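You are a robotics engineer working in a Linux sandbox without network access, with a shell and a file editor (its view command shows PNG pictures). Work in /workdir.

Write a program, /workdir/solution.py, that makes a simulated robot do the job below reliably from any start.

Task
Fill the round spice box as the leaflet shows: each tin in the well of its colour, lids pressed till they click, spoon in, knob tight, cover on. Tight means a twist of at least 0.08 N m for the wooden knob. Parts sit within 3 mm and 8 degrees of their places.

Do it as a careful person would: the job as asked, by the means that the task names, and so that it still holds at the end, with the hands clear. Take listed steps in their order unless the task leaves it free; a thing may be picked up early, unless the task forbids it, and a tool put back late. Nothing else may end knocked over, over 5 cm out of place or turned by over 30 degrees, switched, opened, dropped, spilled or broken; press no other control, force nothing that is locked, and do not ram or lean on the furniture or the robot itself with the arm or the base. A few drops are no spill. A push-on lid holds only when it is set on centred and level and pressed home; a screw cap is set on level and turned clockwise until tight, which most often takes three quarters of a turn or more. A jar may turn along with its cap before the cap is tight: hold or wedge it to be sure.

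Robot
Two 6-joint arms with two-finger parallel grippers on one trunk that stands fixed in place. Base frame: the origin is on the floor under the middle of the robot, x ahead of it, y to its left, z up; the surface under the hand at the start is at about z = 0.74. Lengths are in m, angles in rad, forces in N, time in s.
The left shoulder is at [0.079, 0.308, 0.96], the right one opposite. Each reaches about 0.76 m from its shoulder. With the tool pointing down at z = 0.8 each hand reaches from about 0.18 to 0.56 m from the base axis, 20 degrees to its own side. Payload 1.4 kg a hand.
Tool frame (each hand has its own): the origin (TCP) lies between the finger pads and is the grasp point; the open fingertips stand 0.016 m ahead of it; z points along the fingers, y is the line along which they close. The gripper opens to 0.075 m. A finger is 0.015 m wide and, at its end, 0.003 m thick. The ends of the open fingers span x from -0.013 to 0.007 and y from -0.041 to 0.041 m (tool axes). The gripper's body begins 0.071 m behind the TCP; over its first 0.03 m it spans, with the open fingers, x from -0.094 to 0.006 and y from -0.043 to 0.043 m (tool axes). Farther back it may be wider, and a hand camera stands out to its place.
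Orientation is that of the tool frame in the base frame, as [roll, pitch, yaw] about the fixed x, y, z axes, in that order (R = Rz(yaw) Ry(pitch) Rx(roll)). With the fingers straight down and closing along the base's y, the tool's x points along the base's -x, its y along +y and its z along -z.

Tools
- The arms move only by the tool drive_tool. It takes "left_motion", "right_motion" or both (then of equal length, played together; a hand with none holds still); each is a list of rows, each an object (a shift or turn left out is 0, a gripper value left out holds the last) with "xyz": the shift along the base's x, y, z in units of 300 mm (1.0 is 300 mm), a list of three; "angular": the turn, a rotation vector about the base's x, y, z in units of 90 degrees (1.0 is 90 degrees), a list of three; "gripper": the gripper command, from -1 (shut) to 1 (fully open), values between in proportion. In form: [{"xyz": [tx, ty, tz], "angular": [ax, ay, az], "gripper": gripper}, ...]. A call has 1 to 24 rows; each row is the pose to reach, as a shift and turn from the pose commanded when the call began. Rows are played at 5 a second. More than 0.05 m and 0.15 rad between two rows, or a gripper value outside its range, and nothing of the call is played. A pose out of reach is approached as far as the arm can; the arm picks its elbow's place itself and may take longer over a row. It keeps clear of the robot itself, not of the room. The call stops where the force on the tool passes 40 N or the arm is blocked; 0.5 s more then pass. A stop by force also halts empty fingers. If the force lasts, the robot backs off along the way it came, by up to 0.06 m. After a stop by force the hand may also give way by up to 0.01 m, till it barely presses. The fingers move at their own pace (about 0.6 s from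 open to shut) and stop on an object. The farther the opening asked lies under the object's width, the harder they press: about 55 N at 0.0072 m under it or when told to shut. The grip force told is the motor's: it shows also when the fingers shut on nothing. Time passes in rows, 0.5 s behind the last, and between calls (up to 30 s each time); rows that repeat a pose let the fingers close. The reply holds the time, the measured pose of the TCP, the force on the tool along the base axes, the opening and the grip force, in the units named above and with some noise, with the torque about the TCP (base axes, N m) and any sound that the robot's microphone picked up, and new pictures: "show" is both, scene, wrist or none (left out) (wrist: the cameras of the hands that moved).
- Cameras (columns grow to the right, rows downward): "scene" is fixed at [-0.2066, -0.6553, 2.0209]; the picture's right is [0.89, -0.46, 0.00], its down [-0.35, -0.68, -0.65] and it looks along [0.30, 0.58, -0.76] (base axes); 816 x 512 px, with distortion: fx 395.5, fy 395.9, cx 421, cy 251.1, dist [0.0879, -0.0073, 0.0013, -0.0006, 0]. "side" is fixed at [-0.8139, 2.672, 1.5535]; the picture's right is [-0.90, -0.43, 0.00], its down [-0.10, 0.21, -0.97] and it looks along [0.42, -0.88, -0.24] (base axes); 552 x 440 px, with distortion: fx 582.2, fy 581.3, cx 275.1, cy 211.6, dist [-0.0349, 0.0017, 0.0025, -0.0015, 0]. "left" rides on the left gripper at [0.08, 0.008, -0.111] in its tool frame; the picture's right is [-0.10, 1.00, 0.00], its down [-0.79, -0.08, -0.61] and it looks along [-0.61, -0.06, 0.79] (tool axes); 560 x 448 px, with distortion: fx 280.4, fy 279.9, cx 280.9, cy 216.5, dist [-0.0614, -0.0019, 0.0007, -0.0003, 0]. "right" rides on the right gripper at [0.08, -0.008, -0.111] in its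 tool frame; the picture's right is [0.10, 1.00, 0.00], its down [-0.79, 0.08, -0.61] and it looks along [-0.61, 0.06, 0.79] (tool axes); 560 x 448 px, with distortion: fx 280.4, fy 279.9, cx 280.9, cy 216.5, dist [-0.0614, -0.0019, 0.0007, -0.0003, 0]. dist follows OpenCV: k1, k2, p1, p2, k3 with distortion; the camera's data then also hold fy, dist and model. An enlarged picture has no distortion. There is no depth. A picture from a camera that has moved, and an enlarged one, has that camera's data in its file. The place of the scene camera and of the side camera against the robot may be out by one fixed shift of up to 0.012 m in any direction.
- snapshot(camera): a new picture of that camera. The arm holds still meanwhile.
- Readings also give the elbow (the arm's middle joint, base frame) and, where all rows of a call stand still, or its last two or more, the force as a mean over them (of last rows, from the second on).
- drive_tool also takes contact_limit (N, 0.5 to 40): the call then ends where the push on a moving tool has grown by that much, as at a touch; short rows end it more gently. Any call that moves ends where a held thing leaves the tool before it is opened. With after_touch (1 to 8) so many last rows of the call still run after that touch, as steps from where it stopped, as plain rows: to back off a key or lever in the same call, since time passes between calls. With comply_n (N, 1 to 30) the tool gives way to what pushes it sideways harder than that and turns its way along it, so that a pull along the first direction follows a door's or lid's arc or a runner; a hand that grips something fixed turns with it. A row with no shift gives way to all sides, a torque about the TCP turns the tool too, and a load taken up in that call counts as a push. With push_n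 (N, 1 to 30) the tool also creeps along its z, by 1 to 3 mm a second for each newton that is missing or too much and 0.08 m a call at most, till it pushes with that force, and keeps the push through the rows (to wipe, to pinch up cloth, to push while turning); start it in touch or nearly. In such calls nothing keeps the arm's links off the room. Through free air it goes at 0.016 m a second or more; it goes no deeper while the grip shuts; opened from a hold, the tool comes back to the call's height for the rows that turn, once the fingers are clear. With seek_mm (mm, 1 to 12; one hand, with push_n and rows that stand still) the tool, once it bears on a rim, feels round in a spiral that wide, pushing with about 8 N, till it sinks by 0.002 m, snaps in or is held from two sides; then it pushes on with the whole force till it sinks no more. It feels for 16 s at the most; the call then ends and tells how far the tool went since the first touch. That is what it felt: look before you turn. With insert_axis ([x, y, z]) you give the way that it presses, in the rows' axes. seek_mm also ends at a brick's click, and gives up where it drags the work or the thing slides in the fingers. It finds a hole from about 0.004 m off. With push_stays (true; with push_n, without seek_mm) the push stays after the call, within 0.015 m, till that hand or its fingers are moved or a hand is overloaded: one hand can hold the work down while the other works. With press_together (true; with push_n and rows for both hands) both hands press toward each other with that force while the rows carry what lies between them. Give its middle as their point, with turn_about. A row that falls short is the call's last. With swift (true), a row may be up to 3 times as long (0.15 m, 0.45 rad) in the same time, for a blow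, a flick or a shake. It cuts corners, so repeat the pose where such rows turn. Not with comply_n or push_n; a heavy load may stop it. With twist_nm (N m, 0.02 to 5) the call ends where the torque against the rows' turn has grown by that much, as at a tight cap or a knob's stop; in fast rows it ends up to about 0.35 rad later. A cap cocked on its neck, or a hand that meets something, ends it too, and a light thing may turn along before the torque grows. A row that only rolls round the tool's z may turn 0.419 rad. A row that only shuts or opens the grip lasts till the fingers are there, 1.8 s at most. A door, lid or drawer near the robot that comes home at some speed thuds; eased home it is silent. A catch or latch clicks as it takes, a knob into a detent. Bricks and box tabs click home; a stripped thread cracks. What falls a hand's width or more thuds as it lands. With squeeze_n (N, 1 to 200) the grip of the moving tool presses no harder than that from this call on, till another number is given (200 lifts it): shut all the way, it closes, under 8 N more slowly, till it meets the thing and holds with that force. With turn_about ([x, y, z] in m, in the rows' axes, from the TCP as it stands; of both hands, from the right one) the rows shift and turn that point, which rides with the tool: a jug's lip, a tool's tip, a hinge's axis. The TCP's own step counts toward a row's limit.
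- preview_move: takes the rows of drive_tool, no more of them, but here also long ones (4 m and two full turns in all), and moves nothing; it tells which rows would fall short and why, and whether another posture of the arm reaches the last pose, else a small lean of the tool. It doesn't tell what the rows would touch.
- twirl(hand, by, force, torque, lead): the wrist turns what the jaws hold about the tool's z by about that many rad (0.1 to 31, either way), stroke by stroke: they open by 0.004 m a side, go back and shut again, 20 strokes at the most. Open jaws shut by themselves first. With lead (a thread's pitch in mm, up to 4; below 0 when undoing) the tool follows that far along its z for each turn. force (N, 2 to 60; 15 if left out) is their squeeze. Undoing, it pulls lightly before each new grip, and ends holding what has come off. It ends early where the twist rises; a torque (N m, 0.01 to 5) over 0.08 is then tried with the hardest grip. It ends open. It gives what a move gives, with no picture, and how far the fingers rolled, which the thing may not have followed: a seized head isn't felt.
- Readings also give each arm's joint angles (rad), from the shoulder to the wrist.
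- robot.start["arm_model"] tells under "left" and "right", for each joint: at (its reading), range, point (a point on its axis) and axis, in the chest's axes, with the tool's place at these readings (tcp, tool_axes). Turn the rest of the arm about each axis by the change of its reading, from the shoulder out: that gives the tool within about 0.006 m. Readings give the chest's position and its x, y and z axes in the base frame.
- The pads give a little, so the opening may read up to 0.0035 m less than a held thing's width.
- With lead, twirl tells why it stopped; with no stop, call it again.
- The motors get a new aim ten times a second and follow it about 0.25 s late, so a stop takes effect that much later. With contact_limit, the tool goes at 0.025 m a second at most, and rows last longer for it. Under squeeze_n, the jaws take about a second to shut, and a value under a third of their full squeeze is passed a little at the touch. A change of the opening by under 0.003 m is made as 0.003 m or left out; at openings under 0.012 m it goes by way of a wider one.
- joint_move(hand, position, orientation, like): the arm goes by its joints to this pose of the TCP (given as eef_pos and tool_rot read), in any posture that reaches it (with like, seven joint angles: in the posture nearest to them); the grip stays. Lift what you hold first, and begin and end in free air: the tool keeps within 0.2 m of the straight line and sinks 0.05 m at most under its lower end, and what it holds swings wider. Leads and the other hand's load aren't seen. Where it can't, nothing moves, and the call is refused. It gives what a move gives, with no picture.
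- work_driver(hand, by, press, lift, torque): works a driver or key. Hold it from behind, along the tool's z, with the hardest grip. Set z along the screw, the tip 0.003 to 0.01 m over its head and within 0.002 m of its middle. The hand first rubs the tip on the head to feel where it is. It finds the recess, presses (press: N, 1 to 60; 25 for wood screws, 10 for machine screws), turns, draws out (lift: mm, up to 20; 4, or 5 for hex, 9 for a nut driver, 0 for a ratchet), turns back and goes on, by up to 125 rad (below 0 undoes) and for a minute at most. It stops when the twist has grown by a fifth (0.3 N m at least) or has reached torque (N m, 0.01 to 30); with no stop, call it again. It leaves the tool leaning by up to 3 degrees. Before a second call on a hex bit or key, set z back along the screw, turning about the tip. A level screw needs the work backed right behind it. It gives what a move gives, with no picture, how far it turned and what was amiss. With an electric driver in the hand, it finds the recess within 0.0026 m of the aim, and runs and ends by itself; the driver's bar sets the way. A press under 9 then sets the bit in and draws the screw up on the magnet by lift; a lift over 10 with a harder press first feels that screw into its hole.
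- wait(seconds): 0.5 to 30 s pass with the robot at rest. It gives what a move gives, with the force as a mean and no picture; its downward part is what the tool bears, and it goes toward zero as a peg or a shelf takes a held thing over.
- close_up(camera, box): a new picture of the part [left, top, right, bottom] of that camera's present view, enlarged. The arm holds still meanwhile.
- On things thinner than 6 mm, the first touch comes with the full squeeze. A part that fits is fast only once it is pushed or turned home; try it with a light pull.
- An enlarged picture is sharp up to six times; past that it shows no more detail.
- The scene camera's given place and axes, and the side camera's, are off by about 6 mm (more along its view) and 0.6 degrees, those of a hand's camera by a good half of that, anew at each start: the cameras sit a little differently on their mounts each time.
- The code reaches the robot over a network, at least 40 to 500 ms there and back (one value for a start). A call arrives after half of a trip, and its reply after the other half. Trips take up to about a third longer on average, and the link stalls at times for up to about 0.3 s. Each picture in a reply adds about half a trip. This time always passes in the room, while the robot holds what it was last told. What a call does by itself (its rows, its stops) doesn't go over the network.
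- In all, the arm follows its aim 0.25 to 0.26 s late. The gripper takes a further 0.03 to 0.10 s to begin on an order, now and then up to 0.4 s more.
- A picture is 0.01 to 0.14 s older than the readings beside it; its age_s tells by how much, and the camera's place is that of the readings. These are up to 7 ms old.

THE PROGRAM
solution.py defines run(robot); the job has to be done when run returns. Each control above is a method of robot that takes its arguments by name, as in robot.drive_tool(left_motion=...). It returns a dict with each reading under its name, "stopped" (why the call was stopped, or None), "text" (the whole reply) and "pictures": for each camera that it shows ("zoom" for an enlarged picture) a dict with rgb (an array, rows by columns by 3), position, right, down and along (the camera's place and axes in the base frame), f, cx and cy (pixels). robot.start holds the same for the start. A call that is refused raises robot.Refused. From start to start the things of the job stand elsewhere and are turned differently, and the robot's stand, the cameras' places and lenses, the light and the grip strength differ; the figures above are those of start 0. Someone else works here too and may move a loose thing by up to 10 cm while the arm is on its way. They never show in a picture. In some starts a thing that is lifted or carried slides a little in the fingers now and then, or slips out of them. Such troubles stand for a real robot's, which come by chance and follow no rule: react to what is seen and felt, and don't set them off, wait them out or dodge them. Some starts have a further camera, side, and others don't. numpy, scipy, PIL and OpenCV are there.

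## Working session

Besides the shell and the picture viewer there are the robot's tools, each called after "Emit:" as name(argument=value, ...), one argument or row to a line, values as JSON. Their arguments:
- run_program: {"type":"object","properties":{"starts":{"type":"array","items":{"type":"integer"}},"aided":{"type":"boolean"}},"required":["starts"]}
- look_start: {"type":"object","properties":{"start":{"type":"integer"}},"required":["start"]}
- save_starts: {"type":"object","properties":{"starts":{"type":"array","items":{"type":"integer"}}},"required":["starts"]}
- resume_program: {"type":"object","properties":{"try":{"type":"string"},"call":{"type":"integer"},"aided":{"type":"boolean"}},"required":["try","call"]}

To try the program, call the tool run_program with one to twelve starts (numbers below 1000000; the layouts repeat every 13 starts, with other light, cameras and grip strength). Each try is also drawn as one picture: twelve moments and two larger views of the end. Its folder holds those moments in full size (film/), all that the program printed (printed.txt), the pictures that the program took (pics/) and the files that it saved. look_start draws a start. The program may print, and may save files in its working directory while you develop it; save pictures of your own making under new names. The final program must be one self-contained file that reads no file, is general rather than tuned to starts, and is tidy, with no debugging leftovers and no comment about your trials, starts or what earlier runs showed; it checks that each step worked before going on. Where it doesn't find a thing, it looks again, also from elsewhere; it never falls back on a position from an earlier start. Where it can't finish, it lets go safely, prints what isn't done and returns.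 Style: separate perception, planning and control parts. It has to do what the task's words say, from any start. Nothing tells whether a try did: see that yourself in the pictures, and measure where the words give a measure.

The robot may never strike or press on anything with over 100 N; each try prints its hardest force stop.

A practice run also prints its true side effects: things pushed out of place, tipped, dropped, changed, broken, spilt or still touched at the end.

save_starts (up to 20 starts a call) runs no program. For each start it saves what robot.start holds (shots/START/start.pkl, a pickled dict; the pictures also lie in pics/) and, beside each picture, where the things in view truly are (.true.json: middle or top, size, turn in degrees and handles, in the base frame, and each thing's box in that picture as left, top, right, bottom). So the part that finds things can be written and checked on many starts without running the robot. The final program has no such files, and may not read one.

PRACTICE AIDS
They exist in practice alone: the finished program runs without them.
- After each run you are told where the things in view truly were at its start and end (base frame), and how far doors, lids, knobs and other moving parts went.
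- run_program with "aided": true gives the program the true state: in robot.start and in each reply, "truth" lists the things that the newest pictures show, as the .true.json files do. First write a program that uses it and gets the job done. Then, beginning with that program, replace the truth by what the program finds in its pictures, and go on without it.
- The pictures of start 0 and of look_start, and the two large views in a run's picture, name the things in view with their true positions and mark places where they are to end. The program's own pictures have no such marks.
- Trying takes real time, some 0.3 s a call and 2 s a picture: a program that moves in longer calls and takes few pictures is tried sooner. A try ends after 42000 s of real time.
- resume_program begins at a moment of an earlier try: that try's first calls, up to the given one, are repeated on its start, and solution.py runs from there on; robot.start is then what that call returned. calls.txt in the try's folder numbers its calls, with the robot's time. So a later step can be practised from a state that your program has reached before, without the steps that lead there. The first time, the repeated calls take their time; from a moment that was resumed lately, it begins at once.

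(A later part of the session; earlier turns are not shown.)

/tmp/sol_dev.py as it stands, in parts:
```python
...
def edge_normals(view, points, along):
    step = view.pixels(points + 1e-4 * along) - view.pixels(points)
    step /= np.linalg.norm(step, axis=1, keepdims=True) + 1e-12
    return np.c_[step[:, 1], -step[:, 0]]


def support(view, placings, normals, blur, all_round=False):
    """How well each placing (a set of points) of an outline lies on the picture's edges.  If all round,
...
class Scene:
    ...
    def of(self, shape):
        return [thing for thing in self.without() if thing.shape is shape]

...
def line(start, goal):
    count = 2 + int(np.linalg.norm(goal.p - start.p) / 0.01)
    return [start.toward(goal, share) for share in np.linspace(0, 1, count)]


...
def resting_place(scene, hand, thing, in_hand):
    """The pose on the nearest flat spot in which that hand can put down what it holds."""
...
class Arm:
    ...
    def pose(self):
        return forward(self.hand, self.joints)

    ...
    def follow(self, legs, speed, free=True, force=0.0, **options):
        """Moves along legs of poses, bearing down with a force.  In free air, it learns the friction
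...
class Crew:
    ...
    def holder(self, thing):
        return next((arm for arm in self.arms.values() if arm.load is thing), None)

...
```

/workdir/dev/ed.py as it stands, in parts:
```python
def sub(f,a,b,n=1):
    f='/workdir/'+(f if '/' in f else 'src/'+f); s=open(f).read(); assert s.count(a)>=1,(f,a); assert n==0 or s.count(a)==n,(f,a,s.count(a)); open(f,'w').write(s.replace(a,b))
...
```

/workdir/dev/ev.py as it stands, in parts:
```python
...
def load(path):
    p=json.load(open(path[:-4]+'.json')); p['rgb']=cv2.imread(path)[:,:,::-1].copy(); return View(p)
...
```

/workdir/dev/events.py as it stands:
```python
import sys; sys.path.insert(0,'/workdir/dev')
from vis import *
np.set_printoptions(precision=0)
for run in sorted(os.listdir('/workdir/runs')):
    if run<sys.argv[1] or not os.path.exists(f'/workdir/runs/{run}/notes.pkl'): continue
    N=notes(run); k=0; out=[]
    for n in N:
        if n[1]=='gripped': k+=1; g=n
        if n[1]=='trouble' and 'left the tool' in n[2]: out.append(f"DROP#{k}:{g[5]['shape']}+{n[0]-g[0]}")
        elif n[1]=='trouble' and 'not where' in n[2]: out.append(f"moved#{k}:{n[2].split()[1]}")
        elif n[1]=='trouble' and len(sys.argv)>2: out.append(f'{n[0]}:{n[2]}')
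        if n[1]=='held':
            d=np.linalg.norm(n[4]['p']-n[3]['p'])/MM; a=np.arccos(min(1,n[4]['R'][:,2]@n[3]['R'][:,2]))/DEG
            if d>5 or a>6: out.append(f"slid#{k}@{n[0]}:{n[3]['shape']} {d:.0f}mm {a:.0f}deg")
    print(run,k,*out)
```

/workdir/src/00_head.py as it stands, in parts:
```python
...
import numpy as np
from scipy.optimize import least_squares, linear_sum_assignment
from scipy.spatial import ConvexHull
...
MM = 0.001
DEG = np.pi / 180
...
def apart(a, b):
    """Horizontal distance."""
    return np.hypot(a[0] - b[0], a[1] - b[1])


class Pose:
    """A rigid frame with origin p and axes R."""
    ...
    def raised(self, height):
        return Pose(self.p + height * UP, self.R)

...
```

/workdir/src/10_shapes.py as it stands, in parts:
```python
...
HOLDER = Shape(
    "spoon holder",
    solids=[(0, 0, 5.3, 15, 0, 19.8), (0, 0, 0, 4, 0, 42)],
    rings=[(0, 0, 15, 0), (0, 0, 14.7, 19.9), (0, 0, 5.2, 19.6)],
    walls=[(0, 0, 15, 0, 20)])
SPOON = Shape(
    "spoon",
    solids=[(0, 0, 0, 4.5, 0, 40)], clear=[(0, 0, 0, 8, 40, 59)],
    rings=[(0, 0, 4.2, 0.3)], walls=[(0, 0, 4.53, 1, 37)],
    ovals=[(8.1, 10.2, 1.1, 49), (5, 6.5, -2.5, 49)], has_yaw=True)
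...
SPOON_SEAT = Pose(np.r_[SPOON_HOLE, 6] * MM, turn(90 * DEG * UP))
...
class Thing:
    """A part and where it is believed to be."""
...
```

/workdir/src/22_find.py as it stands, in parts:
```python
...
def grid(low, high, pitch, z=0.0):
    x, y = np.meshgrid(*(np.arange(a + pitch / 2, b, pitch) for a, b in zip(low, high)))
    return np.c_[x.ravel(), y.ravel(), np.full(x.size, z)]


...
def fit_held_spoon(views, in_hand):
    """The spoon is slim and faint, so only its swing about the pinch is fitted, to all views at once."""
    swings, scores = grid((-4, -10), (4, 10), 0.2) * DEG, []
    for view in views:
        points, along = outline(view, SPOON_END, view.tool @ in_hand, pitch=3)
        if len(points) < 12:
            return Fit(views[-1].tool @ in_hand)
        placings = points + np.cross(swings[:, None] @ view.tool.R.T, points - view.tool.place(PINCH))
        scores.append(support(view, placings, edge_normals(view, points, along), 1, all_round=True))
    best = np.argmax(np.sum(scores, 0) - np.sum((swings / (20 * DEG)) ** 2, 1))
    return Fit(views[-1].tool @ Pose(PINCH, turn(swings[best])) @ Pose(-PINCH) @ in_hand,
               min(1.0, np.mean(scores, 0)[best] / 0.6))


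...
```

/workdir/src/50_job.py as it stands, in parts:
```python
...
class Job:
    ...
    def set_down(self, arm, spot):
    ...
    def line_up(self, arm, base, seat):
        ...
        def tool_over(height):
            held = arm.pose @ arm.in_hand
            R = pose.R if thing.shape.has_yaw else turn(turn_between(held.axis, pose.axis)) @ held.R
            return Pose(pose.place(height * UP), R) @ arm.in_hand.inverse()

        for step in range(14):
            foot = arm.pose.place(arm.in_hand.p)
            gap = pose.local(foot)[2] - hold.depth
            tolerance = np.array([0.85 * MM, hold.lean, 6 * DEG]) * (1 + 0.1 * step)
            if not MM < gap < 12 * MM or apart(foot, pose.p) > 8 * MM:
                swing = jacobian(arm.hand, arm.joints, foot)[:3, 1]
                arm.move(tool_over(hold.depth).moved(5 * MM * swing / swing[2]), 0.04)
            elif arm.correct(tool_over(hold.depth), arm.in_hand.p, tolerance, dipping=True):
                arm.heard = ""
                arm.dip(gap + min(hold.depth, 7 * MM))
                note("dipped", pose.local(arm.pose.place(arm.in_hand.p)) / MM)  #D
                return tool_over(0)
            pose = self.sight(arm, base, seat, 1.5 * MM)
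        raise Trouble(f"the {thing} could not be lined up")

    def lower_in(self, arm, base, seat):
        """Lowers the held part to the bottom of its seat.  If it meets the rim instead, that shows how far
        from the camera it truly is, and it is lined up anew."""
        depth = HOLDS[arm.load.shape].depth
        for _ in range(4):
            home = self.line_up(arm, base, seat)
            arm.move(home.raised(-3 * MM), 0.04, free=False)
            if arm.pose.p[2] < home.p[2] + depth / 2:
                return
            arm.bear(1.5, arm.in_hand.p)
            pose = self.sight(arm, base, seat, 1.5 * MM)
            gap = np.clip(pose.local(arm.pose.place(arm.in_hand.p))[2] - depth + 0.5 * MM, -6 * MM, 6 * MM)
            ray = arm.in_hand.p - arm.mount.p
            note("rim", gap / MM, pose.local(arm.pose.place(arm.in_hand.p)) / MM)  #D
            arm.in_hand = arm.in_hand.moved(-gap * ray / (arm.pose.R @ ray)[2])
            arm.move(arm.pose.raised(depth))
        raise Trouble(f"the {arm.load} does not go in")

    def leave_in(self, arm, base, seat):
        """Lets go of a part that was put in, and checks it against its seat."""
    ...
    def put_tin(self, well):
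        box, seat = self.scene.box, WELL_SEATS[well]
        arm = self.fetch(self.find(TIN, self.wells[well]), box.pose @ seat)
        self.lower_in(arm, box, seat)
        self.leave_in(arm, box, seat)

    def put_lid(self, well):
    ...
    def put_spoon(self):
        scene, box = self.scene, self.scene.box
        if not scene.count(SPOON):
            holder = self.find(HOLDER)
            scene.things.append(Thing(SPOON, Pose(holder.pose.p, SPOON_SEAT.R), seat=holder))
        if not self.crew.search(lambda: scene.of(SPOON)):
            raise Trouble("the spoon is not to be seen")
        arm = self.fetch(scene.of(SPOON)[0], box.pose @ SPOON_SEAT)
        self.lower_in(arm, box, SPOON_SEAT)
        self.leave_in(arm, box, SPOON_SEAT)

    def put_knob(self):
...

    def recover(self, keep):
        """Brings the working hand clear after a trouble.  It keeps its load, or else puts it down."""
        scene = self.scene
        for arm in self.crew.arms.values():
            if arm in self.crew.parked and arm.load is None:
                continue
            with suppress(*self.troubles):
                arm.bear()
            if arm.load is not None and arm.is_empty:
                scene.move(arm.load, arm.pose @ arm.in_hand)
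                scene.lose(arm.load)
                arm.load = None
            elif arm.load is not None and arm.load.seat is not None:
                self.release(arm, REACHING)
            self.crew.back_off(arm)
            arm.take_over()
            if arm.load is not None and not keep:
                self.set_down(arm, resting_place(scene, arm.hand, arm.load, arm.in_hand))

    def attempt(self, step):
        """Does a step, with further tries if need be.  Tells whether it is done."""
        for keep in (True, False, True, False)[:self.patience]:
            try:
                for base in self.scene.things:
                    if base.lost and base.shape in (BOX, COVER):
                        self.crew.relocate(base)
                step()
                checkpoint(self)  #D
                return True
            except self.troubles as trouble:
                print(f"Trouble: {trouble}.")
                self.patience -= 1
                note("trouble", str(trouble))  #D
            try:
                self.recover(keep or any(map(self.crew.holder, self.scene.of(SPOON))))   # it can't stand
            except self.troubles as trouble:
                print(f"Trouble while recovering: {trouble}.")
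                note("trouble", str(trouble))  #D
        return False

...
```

```bash
cd /workdir && cat src/10_shapes.py
```

```text
def table(rows, columns):
    """Rows of lengths in mm as an array in m."""
    return np.array(rows, float).reshape(-1, columns) * MM


class Shape:
    """A kind of part, in a frame at the middle of its foot with z up.  Lengths are given in mm.

    solids, clear: opaque and clear tubes (x, y, inner radius, outer radius, bottom, top)
    rings: level circles that show as edges (x, y, radius, z)
    walls: upright cylinders whose sides show as edges (x, y, radius, bottom, top)
    ovals: upright ellipses that face along y (half width, half height, y, z)
    leans: how far its axis is from upright when it rests, in degrees
    """

    def __init__(self, name, solids, rings, walls=(), clear=(), ovals=(), has_yaw=False, leans=(0,)):
        self.name, self.has_yaw, self.leans = name, has_yaw, np.array(leans) * DEG
        self.solids = table(solids, 6)
        self.bulk = np.vstack([self.solids, table(clear, 6)])
        self.rings, self.walls, self.ovals = table(rings, 4), table(walls, 5), table(ovals, 4)
        self.radius = np.max(np.hypot(*self.bulk[:, :2].T) + self.bulk[:, 3])
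        self.height = self.bulk[:, 5].max()

    def edges(self, eye, spacing):
        """Points on the edges as seen from eye, and the edges' directions there."""
        points, along = [], []
        loops = [((x, y, z), r * np.eye(3)[:2]) for x, y, r, z in self.rings]
        loops += [((0, y, z), np.array([(a, 0, 0), (0, 0, b)])) for a, b, y, z in self.ovals]
        for centre, axes in loops:
            count = max(12, int(2 * np.pi * axes.max() / spacing))
            angle = 2 * np.pi * np.arange(count) / count
            points.append(centre + np.c_[np.cos(angle), np.sin(angle)] @ axes)
            along.append(np.c_[-np.sin(angle), np.cos(angle)] @ axes / axes.max())
        for x, y, radius, bottom, top in self.walls:
            to_eye = eye - (x, y, 0)
            spread = np.arccos(min(1.0, radius / max(np.hypot(*to_eye[:2]), 1e-6)))
            count = max(2, int((top - bottom) / spacing))
            heights = bottom + (top - bottom) * (np.arange(count) + 0.5) / count
            for side in (-1, 1) if spread > 0.3 else ():
                foot = (x, y, 0) + radius * level(heading(to_eye) + side * spread)
                points.append(foot + heights[:, None] * UP)
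                along.append(np.tile(UP, (count, 1)))
        return np.vstack(points), np.vstack(along)

    @cached_property
    def skin(self):
        """Points on the outside, for checks of clearance."""
        points = []
        for x, y, _, radius, bottom, top in self.bulk:
            angle = np.linspace(0, 2 * np.pi, int(8 + radius / (1.5 * MM)), endpoint=False)
            points += [np.c_[x + radius * np.cos(angle), y + radius * np.sin(angle), z + 0 * angle]
                       for z in (bottom, top)]
        return np.vstack(points)

    def lowest(self, pose):
        return pose.place(self.skin)[:, 2].min()

    def resting(self, place, lean=0.0, yaw=0.0):
        """Its pose on a place, with its middle above it, when it leans so far toward the yaw."""
        R = turn(yaw * UP) @ turn((0, lean, 0))
        return Pose(place - np.r_[self.height / 2 * R[:2, 2], self.lowest(Pose(R=R))], R)

    def restings(self, place, lean):
        yaws = range(0, 360, 30) if 0 < lean < np.pi else (0,)
        return [self.resting(place, lean, yaw * DEG) for yaw in yaws]

    def settled(self, pose):
        """The pose that it falls into when it is let go of."""
        place = np.r_[pose.place(self.height / 2 * UP)[:2], self.lowest(pose)]
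        return self.resting(place, self.leans[np.abs(self.leans - pose.lean).argmin()], heading(pose.axis))


TOPPLED = 25 * DEG
WELLS = [(0.0, 0.0)] + [tuple(58 * level(a * DEG)[:2]) for a in range(30, 360, 60)]
SPOON_HOLE = (-75.5, 0.0)

BOX = Shape(
    "box",
    solids=[(0, 0, 0, 94.5, 0, 6), (0, 0, 84, 95, 0, 22), (0, 0, 85, 88.5, 0, 29.7),
            (*SPOON_HOLE, 5.5, 12, 0, 29)]
    + [(*w, 25.5, 32, 0, 28.5) for w in WELLS] + [(*w, 27, 31, 0, 30) for w in WELLS],
    rings=[(0, 0, 94.4, 0), (0, 0, 94.8, 21.9), (0, 0, 88.55, 21.95), (0, 0, 88.45, 29.65),
           (*SPOON_HOLE, 5, 28.5), (*SPOON_HOLE, 6.6, 30)]
    + [(*w, r, z) for w in WELLS for r, z in ((25.45, 28.45), (27, 30), (23, 6.3))],
    walls=[(0, 0, 95, 0, 22)], has_yaw=True)
TIN = Shape(
    "tin",
    solids=[(0, 0, 23.2, 25, 0, 41.8), (0, 0, 0, 24, 0, 28)],
    rings=[(0, 0, 24.6, 41.8), (0, 0, 23.2, 41.85), (0, 0, 24.95, 0.7)],
    walls=[(0, 0, 25, 1, 41)], leans=(0, 90))
LID = Shape(
    "lid",
    solids=[(0, 0, 0, 7.5, 8, 20.5), (0, 0, 0, 6, 8, 22)], clear=[(0, 0, 0, 25.5, 0, 8)],
    rings=[(0, 0, 25.5, 8), (0, 0, 25.5, 5), (0, 0, 20.5, 0), (0, 0, 7.5, 8.05),
           (0, 0, 7.47, 20.45), (0, 0, 6, 22)],
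    walls=[(0, 0, 7.45, 8, 20.5)])
KNOB = Shape(
    "knob",
    solids=[(0, 0, 0, 11.6, 0, 16), (0, 0, 0, 15, 15.8, 26), (0, 0, 0, 11, 26, 30)],
    rings=[(0, 0, 3.3, 0.3), (0, 0, 11.5, 0.2), (0, 0, 11.6, 11.8), (0, 0, 15, 15.9), (0, 0, 15, 25.9),
           (0, 0, 11, 30)],
    walls=[(0, 0, 11.6, 0, 12), (0, 0, 15, 16, 26)], leans=(0, 78, 180))
COVER = Shape(
    "cover",
    solids=[(0, 0, 91.2, 95, 0, 49.5), (0, 0, 0, 9, 49.5, 50.7), (0, 0, 0, 2.7, 49.5, 61.7)],
    clear=[(0, 0, 0, 91, 46, 49.5)],
    rings=[(0, 0, 95, 0.3), (0, 0, 94.8, 49.4), (0, 0, 91.2, 49.7), (0, 0, 89.8, 0.6),
           (0, 0, 8.95, 50.7), (0, 0, 3, 51.1), (0, 0, 1.9, 61.7)],
    walls=[(0, 0, 95, 0, 49), (0, 0, 2.95, 51, 61)])
HOLDER = Shape(
    "spoon holder",
    solids=[(0, 0, 5.3, 15, 0, 19.8), (0, 0, 0, 4, 0, 42)],
    rings=[(0, 0, 15, 0), (0, 0, 14.7, 19.9), (0, 0, 5.2, 19.6)],
    walls=[(0, 0, 15, 0, 20)])
SPOON = Shape(
    "spoon",
    solids=[(0, 0, 0, 4.5, 0, 40)], clear=[(0, 0, 0, 8, 40, 59)],
    rings=[(0, 0, 4.2, 0.3)], walls=[(0, 0, 4.53, 1, 37)],
    ovals=[(8.1, 10.2, 1.1, 49), (5, 6.5, -2.5, 49)], has_yaw=True)
SPOON_END = Shape("spoon's end", solids=[(0, 0, 0, 4.5, 0, 40)], rings=[(0, 0, 4.2, 0.3)],
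                  walls=[(0, 0, 4.53, 1, 18)])
PARTS = {COVER: 1, TIN: 7, HOLDER: 1, KNOB: 1, LID: 7}    # what is to be found, large things first

# The leaflet is a sheet that leans back on a stand: its corners, and the planes that bound it all.
SHEET = table([(0, -211, 0), (0, 211, 0), (150, 211, 260), (150, -211, 260)], 3)
LEAFLET = np.array([(-0.866, 0, 0.5, 0), (0, 1, 0, -0.211), (0, -1, 0, -0.211), (1, 0, 0, -0.15)])

# Where parts belong, each in the frame of what takes it.
WELL_SEATS = [Pose(np.r_[well, 6] * MM) for well in WELLS]
LID_SEAT = Pose(37 * MM * UP)
SPOON_SEAT = Pose(np.r_[SPOON_HOLE, 6] * MM, turn(90 * DEG * UP))
KNOB_SEAT = Pose(51 * MM * UP)
COVER_SEAT = Pose(22 * MM * UP)


@dataclass(eq=False)
class Thing:
    """A part and where it is believed to be."""
    shape: Shape
    pose: Pose
    name: str = ""
    colour: np.ndarray = None
    seat: "Thing" = None        # what it has been fitted to
    lost: bool = False          # it is no longer where it was believed to be
    tries: int = 0              # how often it has been chosen for a step

    def __str__(self):
        return self.name or self.shape.name

    @property
    def middle(self):
        return self.pose.place(self.shape.height / 2 * UP)

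    def tubes(self, rows):
        """The given tubes of its shape where they stand, or one round it all if it has toppled."""
        if self.pose.lean > TOPPLED:
            (x, y, z), size = self.middle, max(self.shape.radius, self.shape.height / 2)
            return np.array([[x, y, 0, size, z - size, z + size]])
        bottom = self.pose.place(rows[:, [0, 1, 4]])
        top = self.pose.place(rows[:, [0, 1, 5]])
        return np.c_[(bottom[:, :2] + top[:, :2]) / 2, rows[:, 2:4], bottom[:, 2], top[:, 2]]


# The gripper, in the tool frame.  A finger is given by cuts across it: z, x of its far edge, and
# its thickness; its edge on the camera's side is straight.
FINGER_FRONT = 6.5 * MM
FINGER_CUTS = table([(16, -6, 2.7), (-12, -30, 7.4), (-30, -46, 15), (-42, -62, 21), (-53, -94, 27),
                     (-71, -94, 30)], 3)
FINGER_OUTLINE = table([(6.5, 14.9, -30), (6.5, 7.4, -12.2), (6, 2.7, 15.6), (6, 0, 15.6),
                        (-5.6, -0.15, 15.3), (-27, 0.3, -9.6)], 3)
PALM = table([(-94, 6, -43, 43, -95, -71), (-72, -14, -30, 30, -200, -95)], 6)
CAMERA_ARM = table([(-14, 70, -14, 14, -119, -107), (66, 92, -20, 20, -126, -99)], 6)
LENS = np.array([0.081, 0.0, -0.111])
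PINCH = np.array([1.5, 0.0, 10.0]) * MM     # the point between the pads that holds a part
OPEN = 75 * MM
DOWN = np.diag([-1.0, 1.0, -1.0])


def finger_corners(width, side, cuts):
    return np.array([(x, side * (width / 2 + y), z) for z, far, thick in cuts
                     for x in (FINGER_FRONT, far) for y in (0, thick)])


@cache
def gripper_hulls(width):
    """The gripper as convex pieces, each as the planes that bound it."""
    pieces = [finger_corners(width, side, cuts) for side in (-1, 1)
              for cuts in (FINGER_CUTS[:2], FINGER_CUTS[1:4], FINGER_CUTS[3:])]
    pieces += [list(product(*block.reshape(3, 2))) for block in PALM]
    return [np.unique(ConvexHull(piece).equations.round(6), axis=0) for piece in pieces]


@cache
def gripper_skin(width):
    """Points on the gripper's outside: those of the fingertips, and those of the rest."""
    points = []
    for z in np.r_[16:-10:-4, -14:-72:-8] * MM:
        far, thick = (np.interp(-z, -FINGER_CUTS[:, 0], FINGER_CUTS[:, k]) for k in (1, 2))
        for x in np.linspace(far, FINGER_FRONT, 5 if z > -10 * MM else 8):
            points += [(x, side * (width / 2 + y), z) for side in (-1, 1) for y in (0, thick)]
    for block in np.vstack([PALM, CAMERA_ARM]):
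        points += product(*(np.linspace(a, b, 2 + int((b - a) / (25 * MM)))
                            for a, b in block.reshape(3, 2)))
    return np.array(points)


# The arms.  Joints: heading, shoulder, elbow, wrist pitch, wrist yaw, roll.
ARM_BASE = {"left": np.array([0.06, 0.3, 0.96]), "right": np.array([0.06, -0.3, 0.96])}
SHOULDER, UPPER_ARM, FOREARM, WRIST, ELBOW_CRANK = 0.02, 0.264, 0.2523, 0.0741, 0.2402
TCP_FROM_WRIST = np.array([0.044, 0.0, 0.166])
JOINT_LOW = np.array([-2.5, -1.536, ELBOW_CRANK, -1.536, -1.536, -2.059])
JOINT_HIGH = np.array([2.5, 2.059, 3.054, 1.536, 1.536, 2.059])
JOINT_RESERVE = np.array([5, 5, 17, 5, 5, 6]) * DEG
STAND = np.array([(1, 0, 0, -0.166), (0, 1, 0, -0.45), (0, -1, 0, -0.45), (0, 0, 1, -0.86)])  # its planes
POST = 0.063    # the berth that an arm's base needs
COUNTER = 0.74


def arm_chain(hand, q):
    """A point on each joint's axis, the axes, and the pose of the tool."""
    out, side = level(q[0]), level(q[0] + np.pi / 2)
    points = [ARM_BASE[hand], ARM_BASE[hand] + SHOULDER * out]
    pitch = q[1] + q[2] + q[3]
    for length, angle in ((UPPER_ARM, q[1]), (FOREARM, q[1] + q[2] - ELBOW_CRANK), (WRIST, pitch)):
        points.append(points[-1] + length * (np.sin(angle) * out + np.cos(angle) * UP))
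    wrist = turn(pitch * side) @ turn(q[0] * UP)
    R = wrist @ turn((q[4], 0, 0)) @ turn(q[5] * UP)
    return (np.array(points + points[-1:]), np.array([UP, side, side, side, wrist[:, 0], R[:, 2]]),
            Pose(points[-1] + R @ TCP_FROM_WRIST, R))


def forward(hand, q):
    return arm_chain(hand, q)[2]


def jacobian(hand, q, point):
    """Shift of a point that rides with the tool, and its turn, for each joint."""
    points, axes, _ = arm_chain(hand, q)
    return np.vstack([np.cross(axes, point - points).T, axes.T])


def inverse(hand, pose):
    """Joint angles for a tool pose; beyond the reach, those of the stretched arm."""
    x, y, z = pose.p - pose.R @ TCP_FROM_WRIST - ARM_BASE[hand]
    course = math.atan2(y, x)
    out = math.cos(course) * pose.R[0] + math.sin(course) * pose.R[1]
    side = math.cos(course) * pose.R[1] - math.sin(course) * pose.R[0]
    pitch = math.atan2(out[2], pose.R[2, 2]) % (2 * np.pi)
    r = math.hypot(x, y) - SHOULDER - WRIST * math.sin(pitch)
    z -= WRIST * math.cos(pitch)
    cosine = (r * r + z * z - UPPER_ARM ** 2 - FOREARM ** 2) / (2 * UPPER_ARM * FOREARM)
    bend = math.acos(max(-1.0, min(1.0, cosine)))
    shoulder = math.atan2(r, z) - math.atan2(FOREARM * math.sin(bend),
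                                             UPPER_ARM + FOREARM * math.cos(bend))
    elbow = bend + ELBOW_CRANK
    return np.array([course, shoulder, elbow, pitch - shoulder - elbow,
                     -math.asin(max(-1.0, min(1.0, side[2]))), math.atan2(side[0], side[1])])
```

```bash
cd /workdir && cat src/30_plan.py
```

```text
# ======================================================================================
# Planning
# ======================================================================================

class Trouble(Exception):
    """A step did not work."""


def nearness(point):
    return np.exp(-(apart(PLACES.T, point) / 0.13) ** 2)


class Scene:
    """What is known of the counter."""

    def __init__(self):
        self.floor = COUNTER
        self.things = []
        self.leaflet = Pose((1, 0, COUNTER))    # out of reach until more is known
        self.views = []     # wide pictures of the counter
        self.vacated = []   # places where parts stood level
        self.misses = []    # grips that failed, each with its place
        self.doubts = np.ones(len(PLACES))  # how much a look at each place is worth

    def without(self, *left_out):
        """The things whose place is known, but for these."""
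        return [thing for thing in self.things
                if thing not in left_out and not (thing.seat or thing).lost]

    def apart_from(self, part):
        return self.without() if part is None else self.without(part, *self.fitted(part))

    def of(self, shape):
        return [thing for thing in self.without() if thing.shape is shape]

    def loose(self, shape):
        return [thing for thing in self.of(shape) if thing.seat is None]

    def count(self, shape):
        """How many of a kind have been seen, lost ones too."""
        return sum(thing.shape is shape for thing in self.things)

    def may_lie(self, shape):
        """Whether a part of that kind is missed, and may be lying on its side."""
        return len(self.of(shape)) < {KNOB: 1, TIN: self.count(TIN)}.get(shape, 0)

    def fitted(self, base):
        return [thing for thing in self.things if thing.seat is base]

    @property
    def box(self):
        return self.things[0]

    def obstacles(self, left_out=None):
        tubes = [thing.tubes(thing.shape.bulk) for thing in self.apart_from(left_out)]
        return Obstacles(np.vstack([np.zeros((0, 6)), *tubes]), self.floor, self.leaflet)

    def admits(self, thing):
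        """Whether a part can be there: near the robot, and not a drawing on the leaflet."""
        x, y, _ = self.leaflet.local(thing.middle)
        return (min(apart(thing.middle, base) for base in ARM_BASE.values()) < 0.8
                and (x < 0.08 or abs(y) > SHEET[1, 1]))

    def explains(self, guess):
        """Whether a known thing is where a part is thought to be seen."""
        foot = guess.shape.lowest(guess.pose)
        return any(apart(guess.middle, thing.middle) < max(thing.shape.radius + guess.shape.radius - 0.02, 0.02)
                   and foot < thing.pose.p[2] + 25 * MM for thing in self.without())

    def enter(self, found):
        """Adds a part that was seen, or takes it for a known one that was moved there."""
        kind = [thing for thing in self.things if thing.shape is found.shape]
        movable = [thing for thing in kind if thing.seat is None]
        if found.shape is LID or len(kind) < PARTS[found.shape]:
            self.things.append(found)
            if found.shape is TIN:
                for tin, name in zip(kind + [found], name_colours([t.colour for t in kind + [found]])):
                    tin.name = name
        elif found.shape is TIN and movable:
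            gaps = colour_gaps([found.colour], [tin.colour for tin in movable])[0]
            self.move(movable[gaps.argmin()], found.pose)
        elif movable:
            self.move(movable[0], found.pose)

    def lose(self, thing):
        thing.lost = True
        self.doubts += nearness(thing.pose.p)

    def take_up(self, thing):
        if thing.pose.lean < 2 * DEG and thing.seat is None and thing.pose.p[2] < COUNTER + 15 * MM:
            self.vacated.append(thing.pose.p)
        thing.seat = None

    def move(self, thing, pose):
        """Gives a thing a new pose; what is fitted to it goes along."""
        for part in self.fitted(thing):
            part.pose = pose @ thing.pose.inverse() @ part.pose
        thing.pose, thing.lost = pose, False

    def free_spots(self, thing):
        """Flat places where a part can be put down for a new grip, each with how rough it looks."""
        centre = self.box.pose.p[:2]
        places = grid(centre - (0.18, 0.55), centre + (0.2, 0.55), 0.02, COUNTER + 3 * MM)
        rough = np.r_[roughness(self.views, places), np.full(len(self.vacated), 0.04)]
        places = np.vstack([places, *self.vacated])
        obstacles = self.obstacles(thing)
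        gaps = np.minimum(obstacles.fixed_gaps(places),
                          (apart(places.T[:, :, None], obstacles.tubes.T) - obstacles.tubes[:, 3]).min(1))
        keep = (gaps > max(thing.shape.radius, 0.025) + 0.017) & (rough < 0.16)
        return places[keep], rough[keep]


@dataclass
class Obstacles:
    """Upright tubes on the counter, the counter, the leaflet and the robot's own stand."""
    tubes: np.ndarray
    floor: float
    leaflet: Pose

    def fixed_gaps(self, points):
        stand = (points @ STAND[:, :3].T + STAND[:, 3]).max(1)
        posts = apart(np.abs(points.T), ARM_BASE["left"]) - POST
        leaflet = (self.leaflet.local(points) @ LEAFLET[:, :3].T + LEAFLET[:, 3]).max(1) - 8 * MM
        return np.minimum.reduce([stand, posts, leaflet])

    def gaps(self, points):
        x, y, z = points.T
        gaps = np.minimum(z - self.floor, self.fixed_gaps(points))
        low = np.flatnonzero(z < self.tubes[:, 5].max(initial=0) + 0.03)
        if len(low):
            middle = points[low].mean(0)
            span = apart(points[low].T, middle).max() + 0.03
            near = self.tubes[apart(self.tubes.T, middle) < span + self.tubes[:, 3]]
            radius = np.hypot(x[low, None] - near[:, 0], y[low, None] - near[:, 1])
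            beside = np.maximum(radius - near[:, 3], near[:, 2] - radius)
            gaps[low] = np.minimum(gaps[low], np.maximum(beside, z[low, None] - near[:, 5])
                                   .min(1, initial=1.0))
        return gaps

    def room(self, tool, width, load=None):
        """The least gap to the gripper and its load.  Far from the fingertips, gaps count less."""
        skin = gripper_skin(round(width, 3))
        room = np.min(self.gaps(tool.place(skin)) - 0.09 * np.maximum(0, -10 * MM - skin[:, 2]))
        return room if load is None else min(room, self.gaps(tool.place(load)).min())


def joint_room(hand, pose):
    """How far (rad) the arm is from its limits at that pose; below zero if it can't get there."""
    q = inverse(hand, pose)
    room = np.minimum(q - JOINT_LOW, JOINT_HIGH - q) - JOINT_RESERVE
    wrist = pose.p - pose.R @ TCP_FROM_WRIST
    return min(room.min(), 10 * (apart(wrist, ARM_BASE[hand]) - 0.09))


def tool_axes(azimuth, tilt):
    """Fingers down, then tilted toward the azimuth, with the camera on the side they come from."""
    return turn(azimuth * UP) @ turn((0, -tilt, 0)) @ DOWN


def sweep(hand, start, goal):
    """Poses on an arc round the arm's base, on which the hand turns the way that its joints allow."""
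    ends = []
    for pose in (start, goal):
        offset = pose.p - ARM_BASE[hand]
        course = inverse(hand, pose)[0]
        azimuth = course + wrap(heading(pose.R[:, 1]) - np.pi / 2 - course)
        ends.append((np.array([heading(offset), np.hypot(*offset[:2]), offset[2], azimuth]),
                     Pose(R=turn(-azimuth * UP) @ pose.R)))
    (a, lean_a), (b, lean_b) = ends
    count = 2 + int(np.abs((b - a) * (25, 50, 50, 6)).sum())
    poses = []
    for share in np.linspace(0, 1, count):
        course, radius, z, azimuth = a + share * (b - a)
        poses.append(Pose(ARM_BASE[hand] + radius * level(course) + z * UP,
                          turn(azimuth * UP) @ lean_a.toward(lean_b, share).R))
    return poses


def line(start, goal):
    count = 2 + int(np.linalg.norm(goal.p - start.p) / 0.01)
    return [start.toward(goal, share) for share in np.linspace(0, 1, count)]


def spin(hand, start, pivot, angle, obstacles):
    """Poses that turn the tool about the upright through a point, by the angle or as far as it can."""
    poses = [start]
    for turned in np.linspace(0, angle, 2 + int(abs(angle) / (5 * DEG)))[1:]:
        pose = Pose(pivot, turn(turned * UP)) @ Pose(-pivot) @ start
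        if (joint_room(hand, pose) < min(0, joint_room(hand, poses[-1]))
                or obstacles.room(pose, 50 * MM) < 8 * MM):
            break
        poses.append(pose)
    return poses


def steadied(path):
    """A path of joint angles with the same end, but without the slightest turns back."""
    path = np.array(path)
    for k in range(len(path) - 2, -1, -1):
        path[k] = np.clip(path[k + 1], path[k] - 0.25 * DEG, path[k] + 0.25 * DEG)
    return path


def drawn_in(hand, pose, radius):
    """The pose, shifted toward the arm's base until it is within that radius."""
    return pose.moved(max(0, apart(pose.p, ARM_BASE[hand]) - radius) * level(heading(ARM_BASE[hand] - pose.p)))


def route(hand, start, goal, obstacles, width, load=None):
    """The shortest clear way between two poses, in legs: up, across (drawn in if need be) and down."""
    farthest = max(apart(pose.p, ARM_BASE[hand]) for pose in (start, goal))
    best_merit, best = -16 * MM, None
    for rise, tuck in sorted(product(np.arange(0, 0.22, 0.01), (0, 0.04, 0.08, 0.13, 0.2)), key=sum):
        height = min(start.p[2], goal.p[2]) + rise
        first, last = (pose.raised(max(0, height - pose.p[2])) for pose in (start, goal))
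        near, far = (drawn_in(hand, pose, farthest - tuck) for pose in (first, last))
        across, merit = line(first, near)[:-1] + sweep(hand, near, far)[1:-1] + line(far, last)[1:], 0.0
        for k in np.argsort(np.arange(len(across)) * 0.618 % 1):
            reach = joint_room(hand, across[k]) + 3 * DEG if k else np.inf
            merit = min(merit, 0.18 * reach, obstacles.room(across[k], width, load) - 14 * MM)
            if merit <= best_merit:
                break
        else:
            best_merit, best = merit, (line(start, first), across, line(last, goal))
        if best_merit == 0:
            break
    if best is None:
        raise Trouble(f"no clear way for the {hand} arm")
    return [leg for leg in best if leg is best[1] or abs(leg[0].p[2] - leg[-1].p[2]) > 0]


def stance(hand, course, radius):
    """A tool pose high above the counter; the course counts outward on the arm's own side."""
    course *= np.sign(ARM_BASE[hand][1])
    return Pose(ARM_BASE[hand] + radius * level(course) + 0.02 * UP,
                tool_axes(course, np.interp(radius, (0.26, 0.42), (0, 20 * DEG))))


def viewpoints(hand, target, distances, obstacles, turns=(0, -35, 35, -70, 70), asides=(0,)):
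    """Tool poses in reach from which the camera sees the target beyond the fingertips."""
    course = heading(target - ARM_BASE[hand])
    for distance, twist, tilt, aside in product(distances, turns, (10, 0, 20, 30, -12, 40), asides):
        R = tool_axes(course + twist * DEG, tilt * DEG)
        sight = np.array([-0.27, aside, 1.0])
        pose = Pose(target - R @ (LENS + distance * sight / np.linalg.norm(sight)), R)
        if joint_room(hand, pose) > 2 * DEG and obstacles.room(pose, OPEN) > 25 * MM:
            yield pose


def spread_out(hand, poses, count):
    """Some of the poses whose joint angles differ much, in an order that keeps the way short."""
    if not poses:
        return []
    joints = np.array([inverse(hand, pose) for pose in poses]) * (1.5, 1, 1, 1, 1.5, 0.6)
    gaps = np.linalg.norm(joints[:, None] - joints, axis=2)
    chosen = [0]
    while len(chosen) < min(count, len(poses)):
        chosen.append(int(gaps[chosen].min(0).argmax()))
    order = [chosen.pop(0)]
    while chosen:
        order.append(chosen.pop(int(gaps[order[-1], chosen].argmin())))
    return [poses[k] for k in order]


TILTS = np.array([15, 8, 22, 0, 28, -10, 34, -20, -30, 40, -40, 46, 51, 55, 59]) * DEG
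TUMBLE = 80 * DEG                       # how far one grip can turn a part over
REACHING, RELEASING = 16 * MM, 7 * MM   # how much wider than a part the fingers open


@dataclass
class Hold:
    """How a kind of part is gripped and fitted."""
    height: float       # of the pinch over the part's foot
    width: float        # across the pinch
    squeeze: float
    weight: float
    depth: float        # how far the part goes into its seat
    hover: float        # how high over its seat it is brought first
    lean: float = 2 * DEG   # how level it has to go in
    yaws: tuple = tuple(np.arange(0, 360, 10) * DEG)        # turns about its axis to take it at
    tilts: tuple = tuple(TILTS[np.abs(TILTS) < 35 * DEG])   # tilts to fit it at


HOLDS = {TIN: Hold(34 * MM, 50 * MM, 35, 0.6, 24 * MM, 48 * MM),
         LID: Hold(17.5 * MM, 15 * MM, 200, 0.2, 5 * MM, 29 * MM),
         SPOON: Hold(53 * MM, 5.5 * MM, 25, 0.0, 24 * MM, 48 * MM,
                     yaws=tuple(np.arange(-30, 31, 10) * DEG)),
         KNOB: Hold(21 * MM, 30 * MM, 30, 0.1, 11 * MM, 35 * MM,
                    tilts=tuple(np.array([15, 22, 28, 34]) * DEG)),
         COVER: Hold(72 * MM, 30 * MM, 200, 2.0, 8 * MM, 58 * MM, lean=1.2 * DEG)}


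class Grip(NamedTuple):
    """A way to hold a part: the hand, its tilt against the part's axis, and the side it comes from."""
    hand: str
    tilt: float
    side: float = 0.0

    def in_hand(self, shape):
        """The pose of the part in the tool frame."""
        R = tool_axes(self.side, self.tilt).T
        return Pose(PINCH - R @ (HOLDS[shape].height * UP), R)


def grips(shape, tilts, lean=0.0):
    """The grips on a part that leans so far in which the tool has those tilts."""
    leans = (lean, -lean) if lean > TOPPLED else (0.0,)
    sides = (0.0, np.pi) if shape.has_yaw else (0.0,)
    return [Grip(hand, wrap(tilt + lean), side)
            for hand, tilt, lean, side in product(ARM_BASE, tilts, leans, sides)]


def best_tool(hand, shape, pose, in_hand, obstacles, fitting=False, near=None, daring=0.0):
    """The best tool pose that takes or fits a part at that pose, up to a yaw, and its merit.

    daring: the share of the margins of reach and room that may be given up."""
    hold, best_merit, best = HOLDS[shape], -np.inf, None
    for yaw in (0.0,) if fitting and shape.has_yaw else hold.yaws:
        tool = pose @ Pose(R=turn(yaw * UP)) @ in_hand.inverse()
        reach = min(joint_room(hand, tool),
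                    joint_room(hand, tool.raised(max(hold.hover, 0.04))) + 3 * DEG)
        if reach < -4 * DEG * daring:
            continue
        joints = inverse(hand, tool) / DEG
        merit = (np.interp(reach / DEG, (-4, 0, 12), (-10, 0, 4.8)) - 0.15 * max(abs(joints[0]) - 55, 0)
                 - 0.07 * max(58 - joints[2], 0) - 0.03 * sum(abs(joints[4:])))
        if shape.has_yaw:
            merit -= 0.1 * abs(yaw) / DEG
        if near is not None:
            merit -= 0.1 * np.linalg.norm(turn_of(tool.R @ near.R.T)) / DEG
        if merit + 9 > best_merit:
            width = hold.width + (RELEASING if fitting else REACHING)
            room = obstacles.room(tool.raised(6 * MM), width) / MM
            hidden = behind_hulls(pose.place(shape.skin[::3]), tool.place(LENS) + 0.045 * UP, [STAND])
            merit += min(room, 9) - 2 * max(0, 4 - room) - 20 * hidden.mean()
            if room > 1 - 8 * daring and merit > best_merit:
                best_merit, best = merit, tool
    return best_merit, best


def plan_grip(scene, thing, seat, daring=0.0):
    """The grip to take a part with, and the pose to regrip it at if no grip suits both how it lies
    and its seat.  A toppled part is stood up, or else turned so that the next grip can do that."""
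    shape, obstacles = thing.shape, scene.obstacles(thing)
    obstacles.floor = min(obstacles.floor, shape.lowest(thing.pose))

    def merits(pose, candidates, fitting=False):
        rated = {}
        for grip in candidates:
            if abs(abs(grip.tilt) - pose.lean) < TILTS.max() + 2 * DEG:
                merit, tool = best_tool(grip.hand, shape, pose, grip.in_hand(shape), obstacles, fitting,
                                        daring=daring)
                if tool is not None:
                    rated[grip] = merit - 0.004 * (math.asin(-tool.R[2, 0]) / DEG - 13) ** 2
        return rated

    def best_of(first, second):
        return max(((first[grip] + second[grip], grip) for grip in first if grip in second),
                   default=(-np.inf, None))

    def onward(pose, place):
        """The merit of the next grip, once the part rests in that pose."""
        if pose.lean < TOPPLED:
            return best_of(merits(pose, fitting), fitting)[0]
        again = merits(pose, grips(shape, TILTS, pose.lean))
        return max(best_of(again, merits(spot, again))[0]
                   for spot in shape.restings(place, max(0, pose.lean - TUMBLE)))

    lean = thing.pose.lean
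    taking = merits(thing.pose, grips(shape, TILTS, lean))
    missed = [grip for grip, place in scene.misses if apart(place, thing.pose.p) < 15 * MM]
    taking = {grip: merit - 8 * missed.count(grip) for grip, merit in taking.items()}
    fitting = merits(seat, grips(shape, HOLDS[shape].tilts), fitting=True)
    if grip := best_of(taking, fitting)[1]:
        return grip, None
    places, rough = scene.free_spots(thing)
    costs = 60 * rough + 8 * (apart(places.T, thing.pose.p) + apart(places.T, seat.p))
    for goal in (max(0, lean - TUMBLE), lean) if lean > TOPPLED else (0,):
        options = []
        spots = ((k, spot) for k in np.argsort(costs) for spot in shape.restings(places[k], goal))
        for k, spot in islice(spots, 1000 if taking and fitting else 0):
            merit, grip = best_of(taking, merits(spot, taking))
            if grip and (merit := merit + onward(shape.settled(spot), places[k])) > -np.inf:
                options.append((merit - costs[k], (grip, spot)))
            if len(options) == (24 if goal else 6):
                break
        if options:
            return max(options, key=lambda option: option[0])[1]
    if not daring:
        return plan_grip(scene, thing, seat, daring=0.7)
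    raise Trouble(f"the {thing} or its seat is out of reach")


def plan_drag(scene, hand, lid):
    """The first and last tool pose that draw a lid toward the arm, with the shut fingertips hooked behind
    its stud.  The hand is rolled on its side, in which way it reaches farthest."""
    obstacles = scene.obstacles(lid)
    for twist, tilt, roll in product((0, -8, 8, -16, 16, -24, 24), range(48, 69, 4), (90, -90)):
        course = heading(lid.pose.p - ARM_BASE[hand]) + twist * DEG
        R = tool_axes(course, tilt * DEG) @ turn(roll * DEG * UP)
        first = Pose(lid.pose.p + (13 * level(course) + 20 * UP - 16 * R[:, 2]) * MM, R)
        last, load = first.moved(-0.07 * level(course)), first.local(lid.pose.place(LID.skin))
        if (min(joint_room(hand, first), joint_room(hand, first.raised(0.03))) > 6 * DEG
                and all(obstacles.room(pose.raised(12 * MM), 0, load) > 5 * MM for pose in line(first, last))):
            return first, last
    raise Trouble("a lid is out of reach")


def resting_place(scene, hand, thing, in_hand):
    """The pose on the nearest flat spot in which that hand can put down what it holds."""
    places, rough = scene.free_spots(thing)
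    shape, obstacles = thing.shape, scene.obstacles(thing)
    for lean, k in product(shape.leans, np.argsort(60 * rough + 16 * apart(places.T, thing.pose.p))):
        for spot in shape.restings(places[k], lean):
            if best_tool(hand, shape, spot, in_hand, obstacles)[0] > 3:
                return spot
    raise Trouble(f"no spot to put the {thing} down")


def best_steps(effect, error, doubts):
    """The joint steps that best remove an error, given how unsure each joint's steps are.

    effect and error are in units of the tolerance."""
    best_cost, best = error @ error, np.zeros(6)
    for used in product(*[(False, True) if np.isfinite(doubt) else (False,) for doubt in doubts]):
        used = np.array(used)
        if used.any():
            part, step = effect[:, used], np.zeros(6)
            step[used] = np.linalg.solve(part.T @ part + np.eye(used.sum()) / (4 * DEG) ** 2,
                                         part.T @ error)
            cost = (np.sum((error - effect @ step) ** 2) + np.sum((part * doubts[used]) ** 2)
                    + np.sum((0.2 * effect * step) ** 2))
            if cost < best_cost:
                best_cost, best = cost, step
    return best
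```

```bash
cd /workdir && cat dev/x_cover.py dev/x_drop.py dev/ed.py; cat > /tmp/e.py <<'E'
import sys; sys.path.insert(0,'/workdir/dev')
from ed import *
sub('22_find.py','''    """The spoon is slim and faint, so only its swing about the pinch is fitted, to all views at once."""
    swings, scores = grid((-4, -10), (4, 10), 0.2) * DEG, []''','''    """The spoon is slim and faint, so only its swing about the pinch is fitted, to all views at once.
    A swing counts by how much it beats those round it, since a soft shadow suits many alike."""
    swings, scores = grid((-4, -14), (4, 14), 0.2) * DEG, []''')
sub('22_find.py','''        scores.append(support(view, placings, edge_normals(view, points, along), 1, all_round=True))
''','''        score = support(view, placings, edge_normals(view, points, along), 1, all_round=True)
        scores.append(score - gaussian_filter1d(score.reshape(140, 40), 12, axis=0, mode="nearest").ravel())
''')
sub('22_find.py','np.mean(scores, 0)[best] / 0.6','np.mean(scores, 0)[best] / 0.45')
sub('00_head.py','from scipy.optimize','from scipy.ndimage import gaussian_filter1d\nfrom scipy.optimize')
sub('50_job.py','''            if not MM < gap < 12 * MM or apart(foot, pose.p) > 8 * MM:
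''','''            if apart(foot, pose.p) > 8 * MM and gap < hold.hover - hold.depth:
                lifted = arm.pose.raised(10 * MM)   # it may rest on something beside the seat
                arm.follow([line(arm.pose, lifted), line(lifted, tool_over(hold.hover + 4 * MM))], 0.04)
            elif not MM < gap < 12 * MM:
''')
sub('50_job.py','''            scene.things.append(Thing(SPOON, Pose(holder.pose.p, SPOON_SEAT.R), seat=holder))''',
'''            scene.things.append(Thing(SPOON, holder.pose @ HOLDER_SEAT, seat=holder))''')
sub('10_shapes.py','KNOB_SEAT = ','HOLDER_SEAT = Pose(R=SPOON_SEAT.R)\nKNOB_SEAT = ')
sub('50_job.py','''                self.set_down(arm, resting_place(scene, arm.hand, arm.load, arm.in_hand))
''','''                self.put_aside(arm)
''')
sub('50_job.py','''    def recover(self, keep):''','''    def put_aside(self, arm):
        """Puts the held part down on the counter, or the spoon back into its holder."""
        holders = self.scene.of(HOLDER)
        if arm.load.shape is SPOON and holders:
            self.insert(arm, holders[0], HOLDER_SEAT)
        else:
            self.set_down(arm, resting_place(self.scene, arm.hand, arm.load, arm.in_hand))

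    def recover(self, keep):''')
sub('50_job.py','''                self.recover(keep or any(map(self.crew.holder, self.scene.of(SPOON))))   # it can't stand''','''                self.recover(keep)''')
sub('50_job.py','''        self.lower_in(arm, box, seat)
        self.leave_in(arm, box, seat)
''','''        self.insert(arm, box, seat)
''')
sub('50_job.py','''        self.lower_in(arm, box, SPOON_SEAT)
        self.leave_in(arm, box, SPOON_SEAT)
''','''        self.insert(arm, box, SPOON_SEAT)
''')
sub('50_job.py','''    def lower_in(self, arm, base, seat):
        """Lowers the held part to the bottom of its seat.  If it meets the rim instead, that shows how far
        from the camera it truly is, and it is lined up anew."""''','''    def insert(self, arm, base, seat):
        """Lowers the held part to the bottom of its seat and leaves it there.  If it meets the rim instead,
        that shows how far from the camera it truly is, and it is lined up anew."""''')
sub('50_job.py','''depth / 2:
                return
''','''depth / 2:
                return self.leave_in(arm, base, seat)
''')
E
python /tmp/e.py; python dev/events.py 035 1; python dev/log.py 035_start177 0 9999 trouble
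```

```text
def experiment(robot):
    job=Job(robot); job.patience=60; st=job.stages(); scene=job.scene
    rng=np.random.default_rng(int(abs(robot.start['left_eef_pos'][0])*1e5)); dropped=Counter()
    send=Arm.send
    def sending(self,aims,**o):
        t=self.load
        if t is not None and t.shape is COVER and len(aims)>8 and dropped[t]<3 and apart(self.pose.p,forward(self.hand,aims[-1]).p)>0.04:
            dropped[t]+=1; origin=forward(self.hand,self.aim); way=rng.uniform(0.02,0.13)
            k=min(21,len(aims)-3,next((k for k,a in enumerate(aims) if apart(forward(self.hand,a).p,origin.p)>way),99))
            rows=[{"xyz": ((p.p-origin.p)/0.3).tolist(),"angular":(turn_of(p.R@origin.R.T)/(np.pi/2)).tolist()} for a in aims[:k+2] for p in [forward(self.hand,a)]]
            rows[k-1]['gripper']=2*(HOLDS[t.shape].width+0.008)/OPEN-1
            self.absorb(self.robot.drive_tool(**{f"{self.hand}_motion":rows})); self.aim=aims[k+1].copy()
            self.grip(0); self.aim=None
            raise Trouble(f'TEST drop row {k} call {CALLS[0]}')
        send(self,aims,**o)
    Arm.send=sending
    def probe():
        arm=job.crew.arms['right']; out=[]
        for v in job.crew.views_of(arm,Thing(SPOON,scene.box.pose@SPOON_SEAT)):
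            if out:
                job.crew.measure(v,scene.box,3*MM); t=Thing(SPOON,scene.box.pose@SPOON_SEAT)
                f=fit_seated(v,t,0,scene.without(*scene.of(SPOON))); note('seated',v,t,f); out.append('%.2f/%d'%(f.match,f.count))
            else: out.append('spoon')
        print(*out)
    print(job.work(st[:3])); probe(); print(job.work(st[3:4])); probe(); print(job.work(st[4:])); job.clear_hands()
def experiment(robot):
    job=Job(robot); job.patience=60; st=job.stages(); scene=job.scene
    rng=np.random.default_rng(int(abs(robot.start['left_eef_pos'][0])*1e5)); dropped=Counter()
    send=Arm.send
    def sending(self,aims,**o):
        t=self.load
        if t is not None and t.shape in DROPPED and len(aims)>11 and dropped[t]<DROPS and apart(self.pose.p,forward(self.hand,aims[-1]).p)>0.08 and apart(self.pose.p,t.pose.p)<0.03:
            dropped[t]+=1; k=rng.integers(4,9); origin=forward(self.hand,self.aim)
            rows=[{"xyz": ((p.p-origin.p)/0.3).tolist(),"angular":(turn_of(p.R@origin.R.T)/(np.pi/2)).tolist()} for a in aims[:k+2] for p in [forward(self.hand,a)]]
            rows[k-1]['gripper']=2*(HOLDS[t.shape].width+0.008)/OPEN-1
            self.absorb(self.robot.drive_tool(**{f"{self.hand}_motion":rows})); self.aim=aims[k+1].copy()
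            self.grip(0); self.aim=None
            raise Trouble(f'TEST drop of {t} row {k} call {CALLS[0]}')
        send(self,aims,**o)
    Arm.send=sending
    print(job.work([st[k] for k in STAGES])); job.clear_hands()
DROPPED=(TIN,); DROPS=1; STAGES=(0,1)

def sub(f,a,b,n=1):
    f='/workdir/'+(f if '/' in f else 'src/'+f); s=open(f).read(); assert s.count(a)>=1,(f,a); assert n==0 or s.count(a)==n,(f,a,s.count(a)); open(f,'w').write(s.replace(a,b))
def between(f,a,b,new):
    f='/workdir/'+(f if '/' in f else 'src/'+f); s=open(f).read(); assert s.count(a)==1,(f,a,s.count(a)); i=s.index(a); j=s.index(b,i) if b else len(s); open(f,'w').write(s[:i]+new+s[j:])
035_start175 27
035_start176 17 DROP#8:tin+2 slid#17@419:spoon 9mm 10deg slid#17@423:spoon 9mm 9deg 441:the spoon could not be lined up slid#17@454:spoon 9mm 10deg 475:no room for the right hand with the spoon 478:no room for the right hand with the spoon 481:no room for the right hand with the spoon 483:no room for the right hand with the spoon 485:no room for the right hand with the spoon 487:no room for the right hand with the spoon 489:no room for the right hand with the spoon
035_start177 29 295:the lid did not click
035_start179 28
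035_start180 28
035_start181 27
035_start184 32 moved#20:cover
035_start186 27 moved#0:turmeric
295 trouble the lid did not click
```

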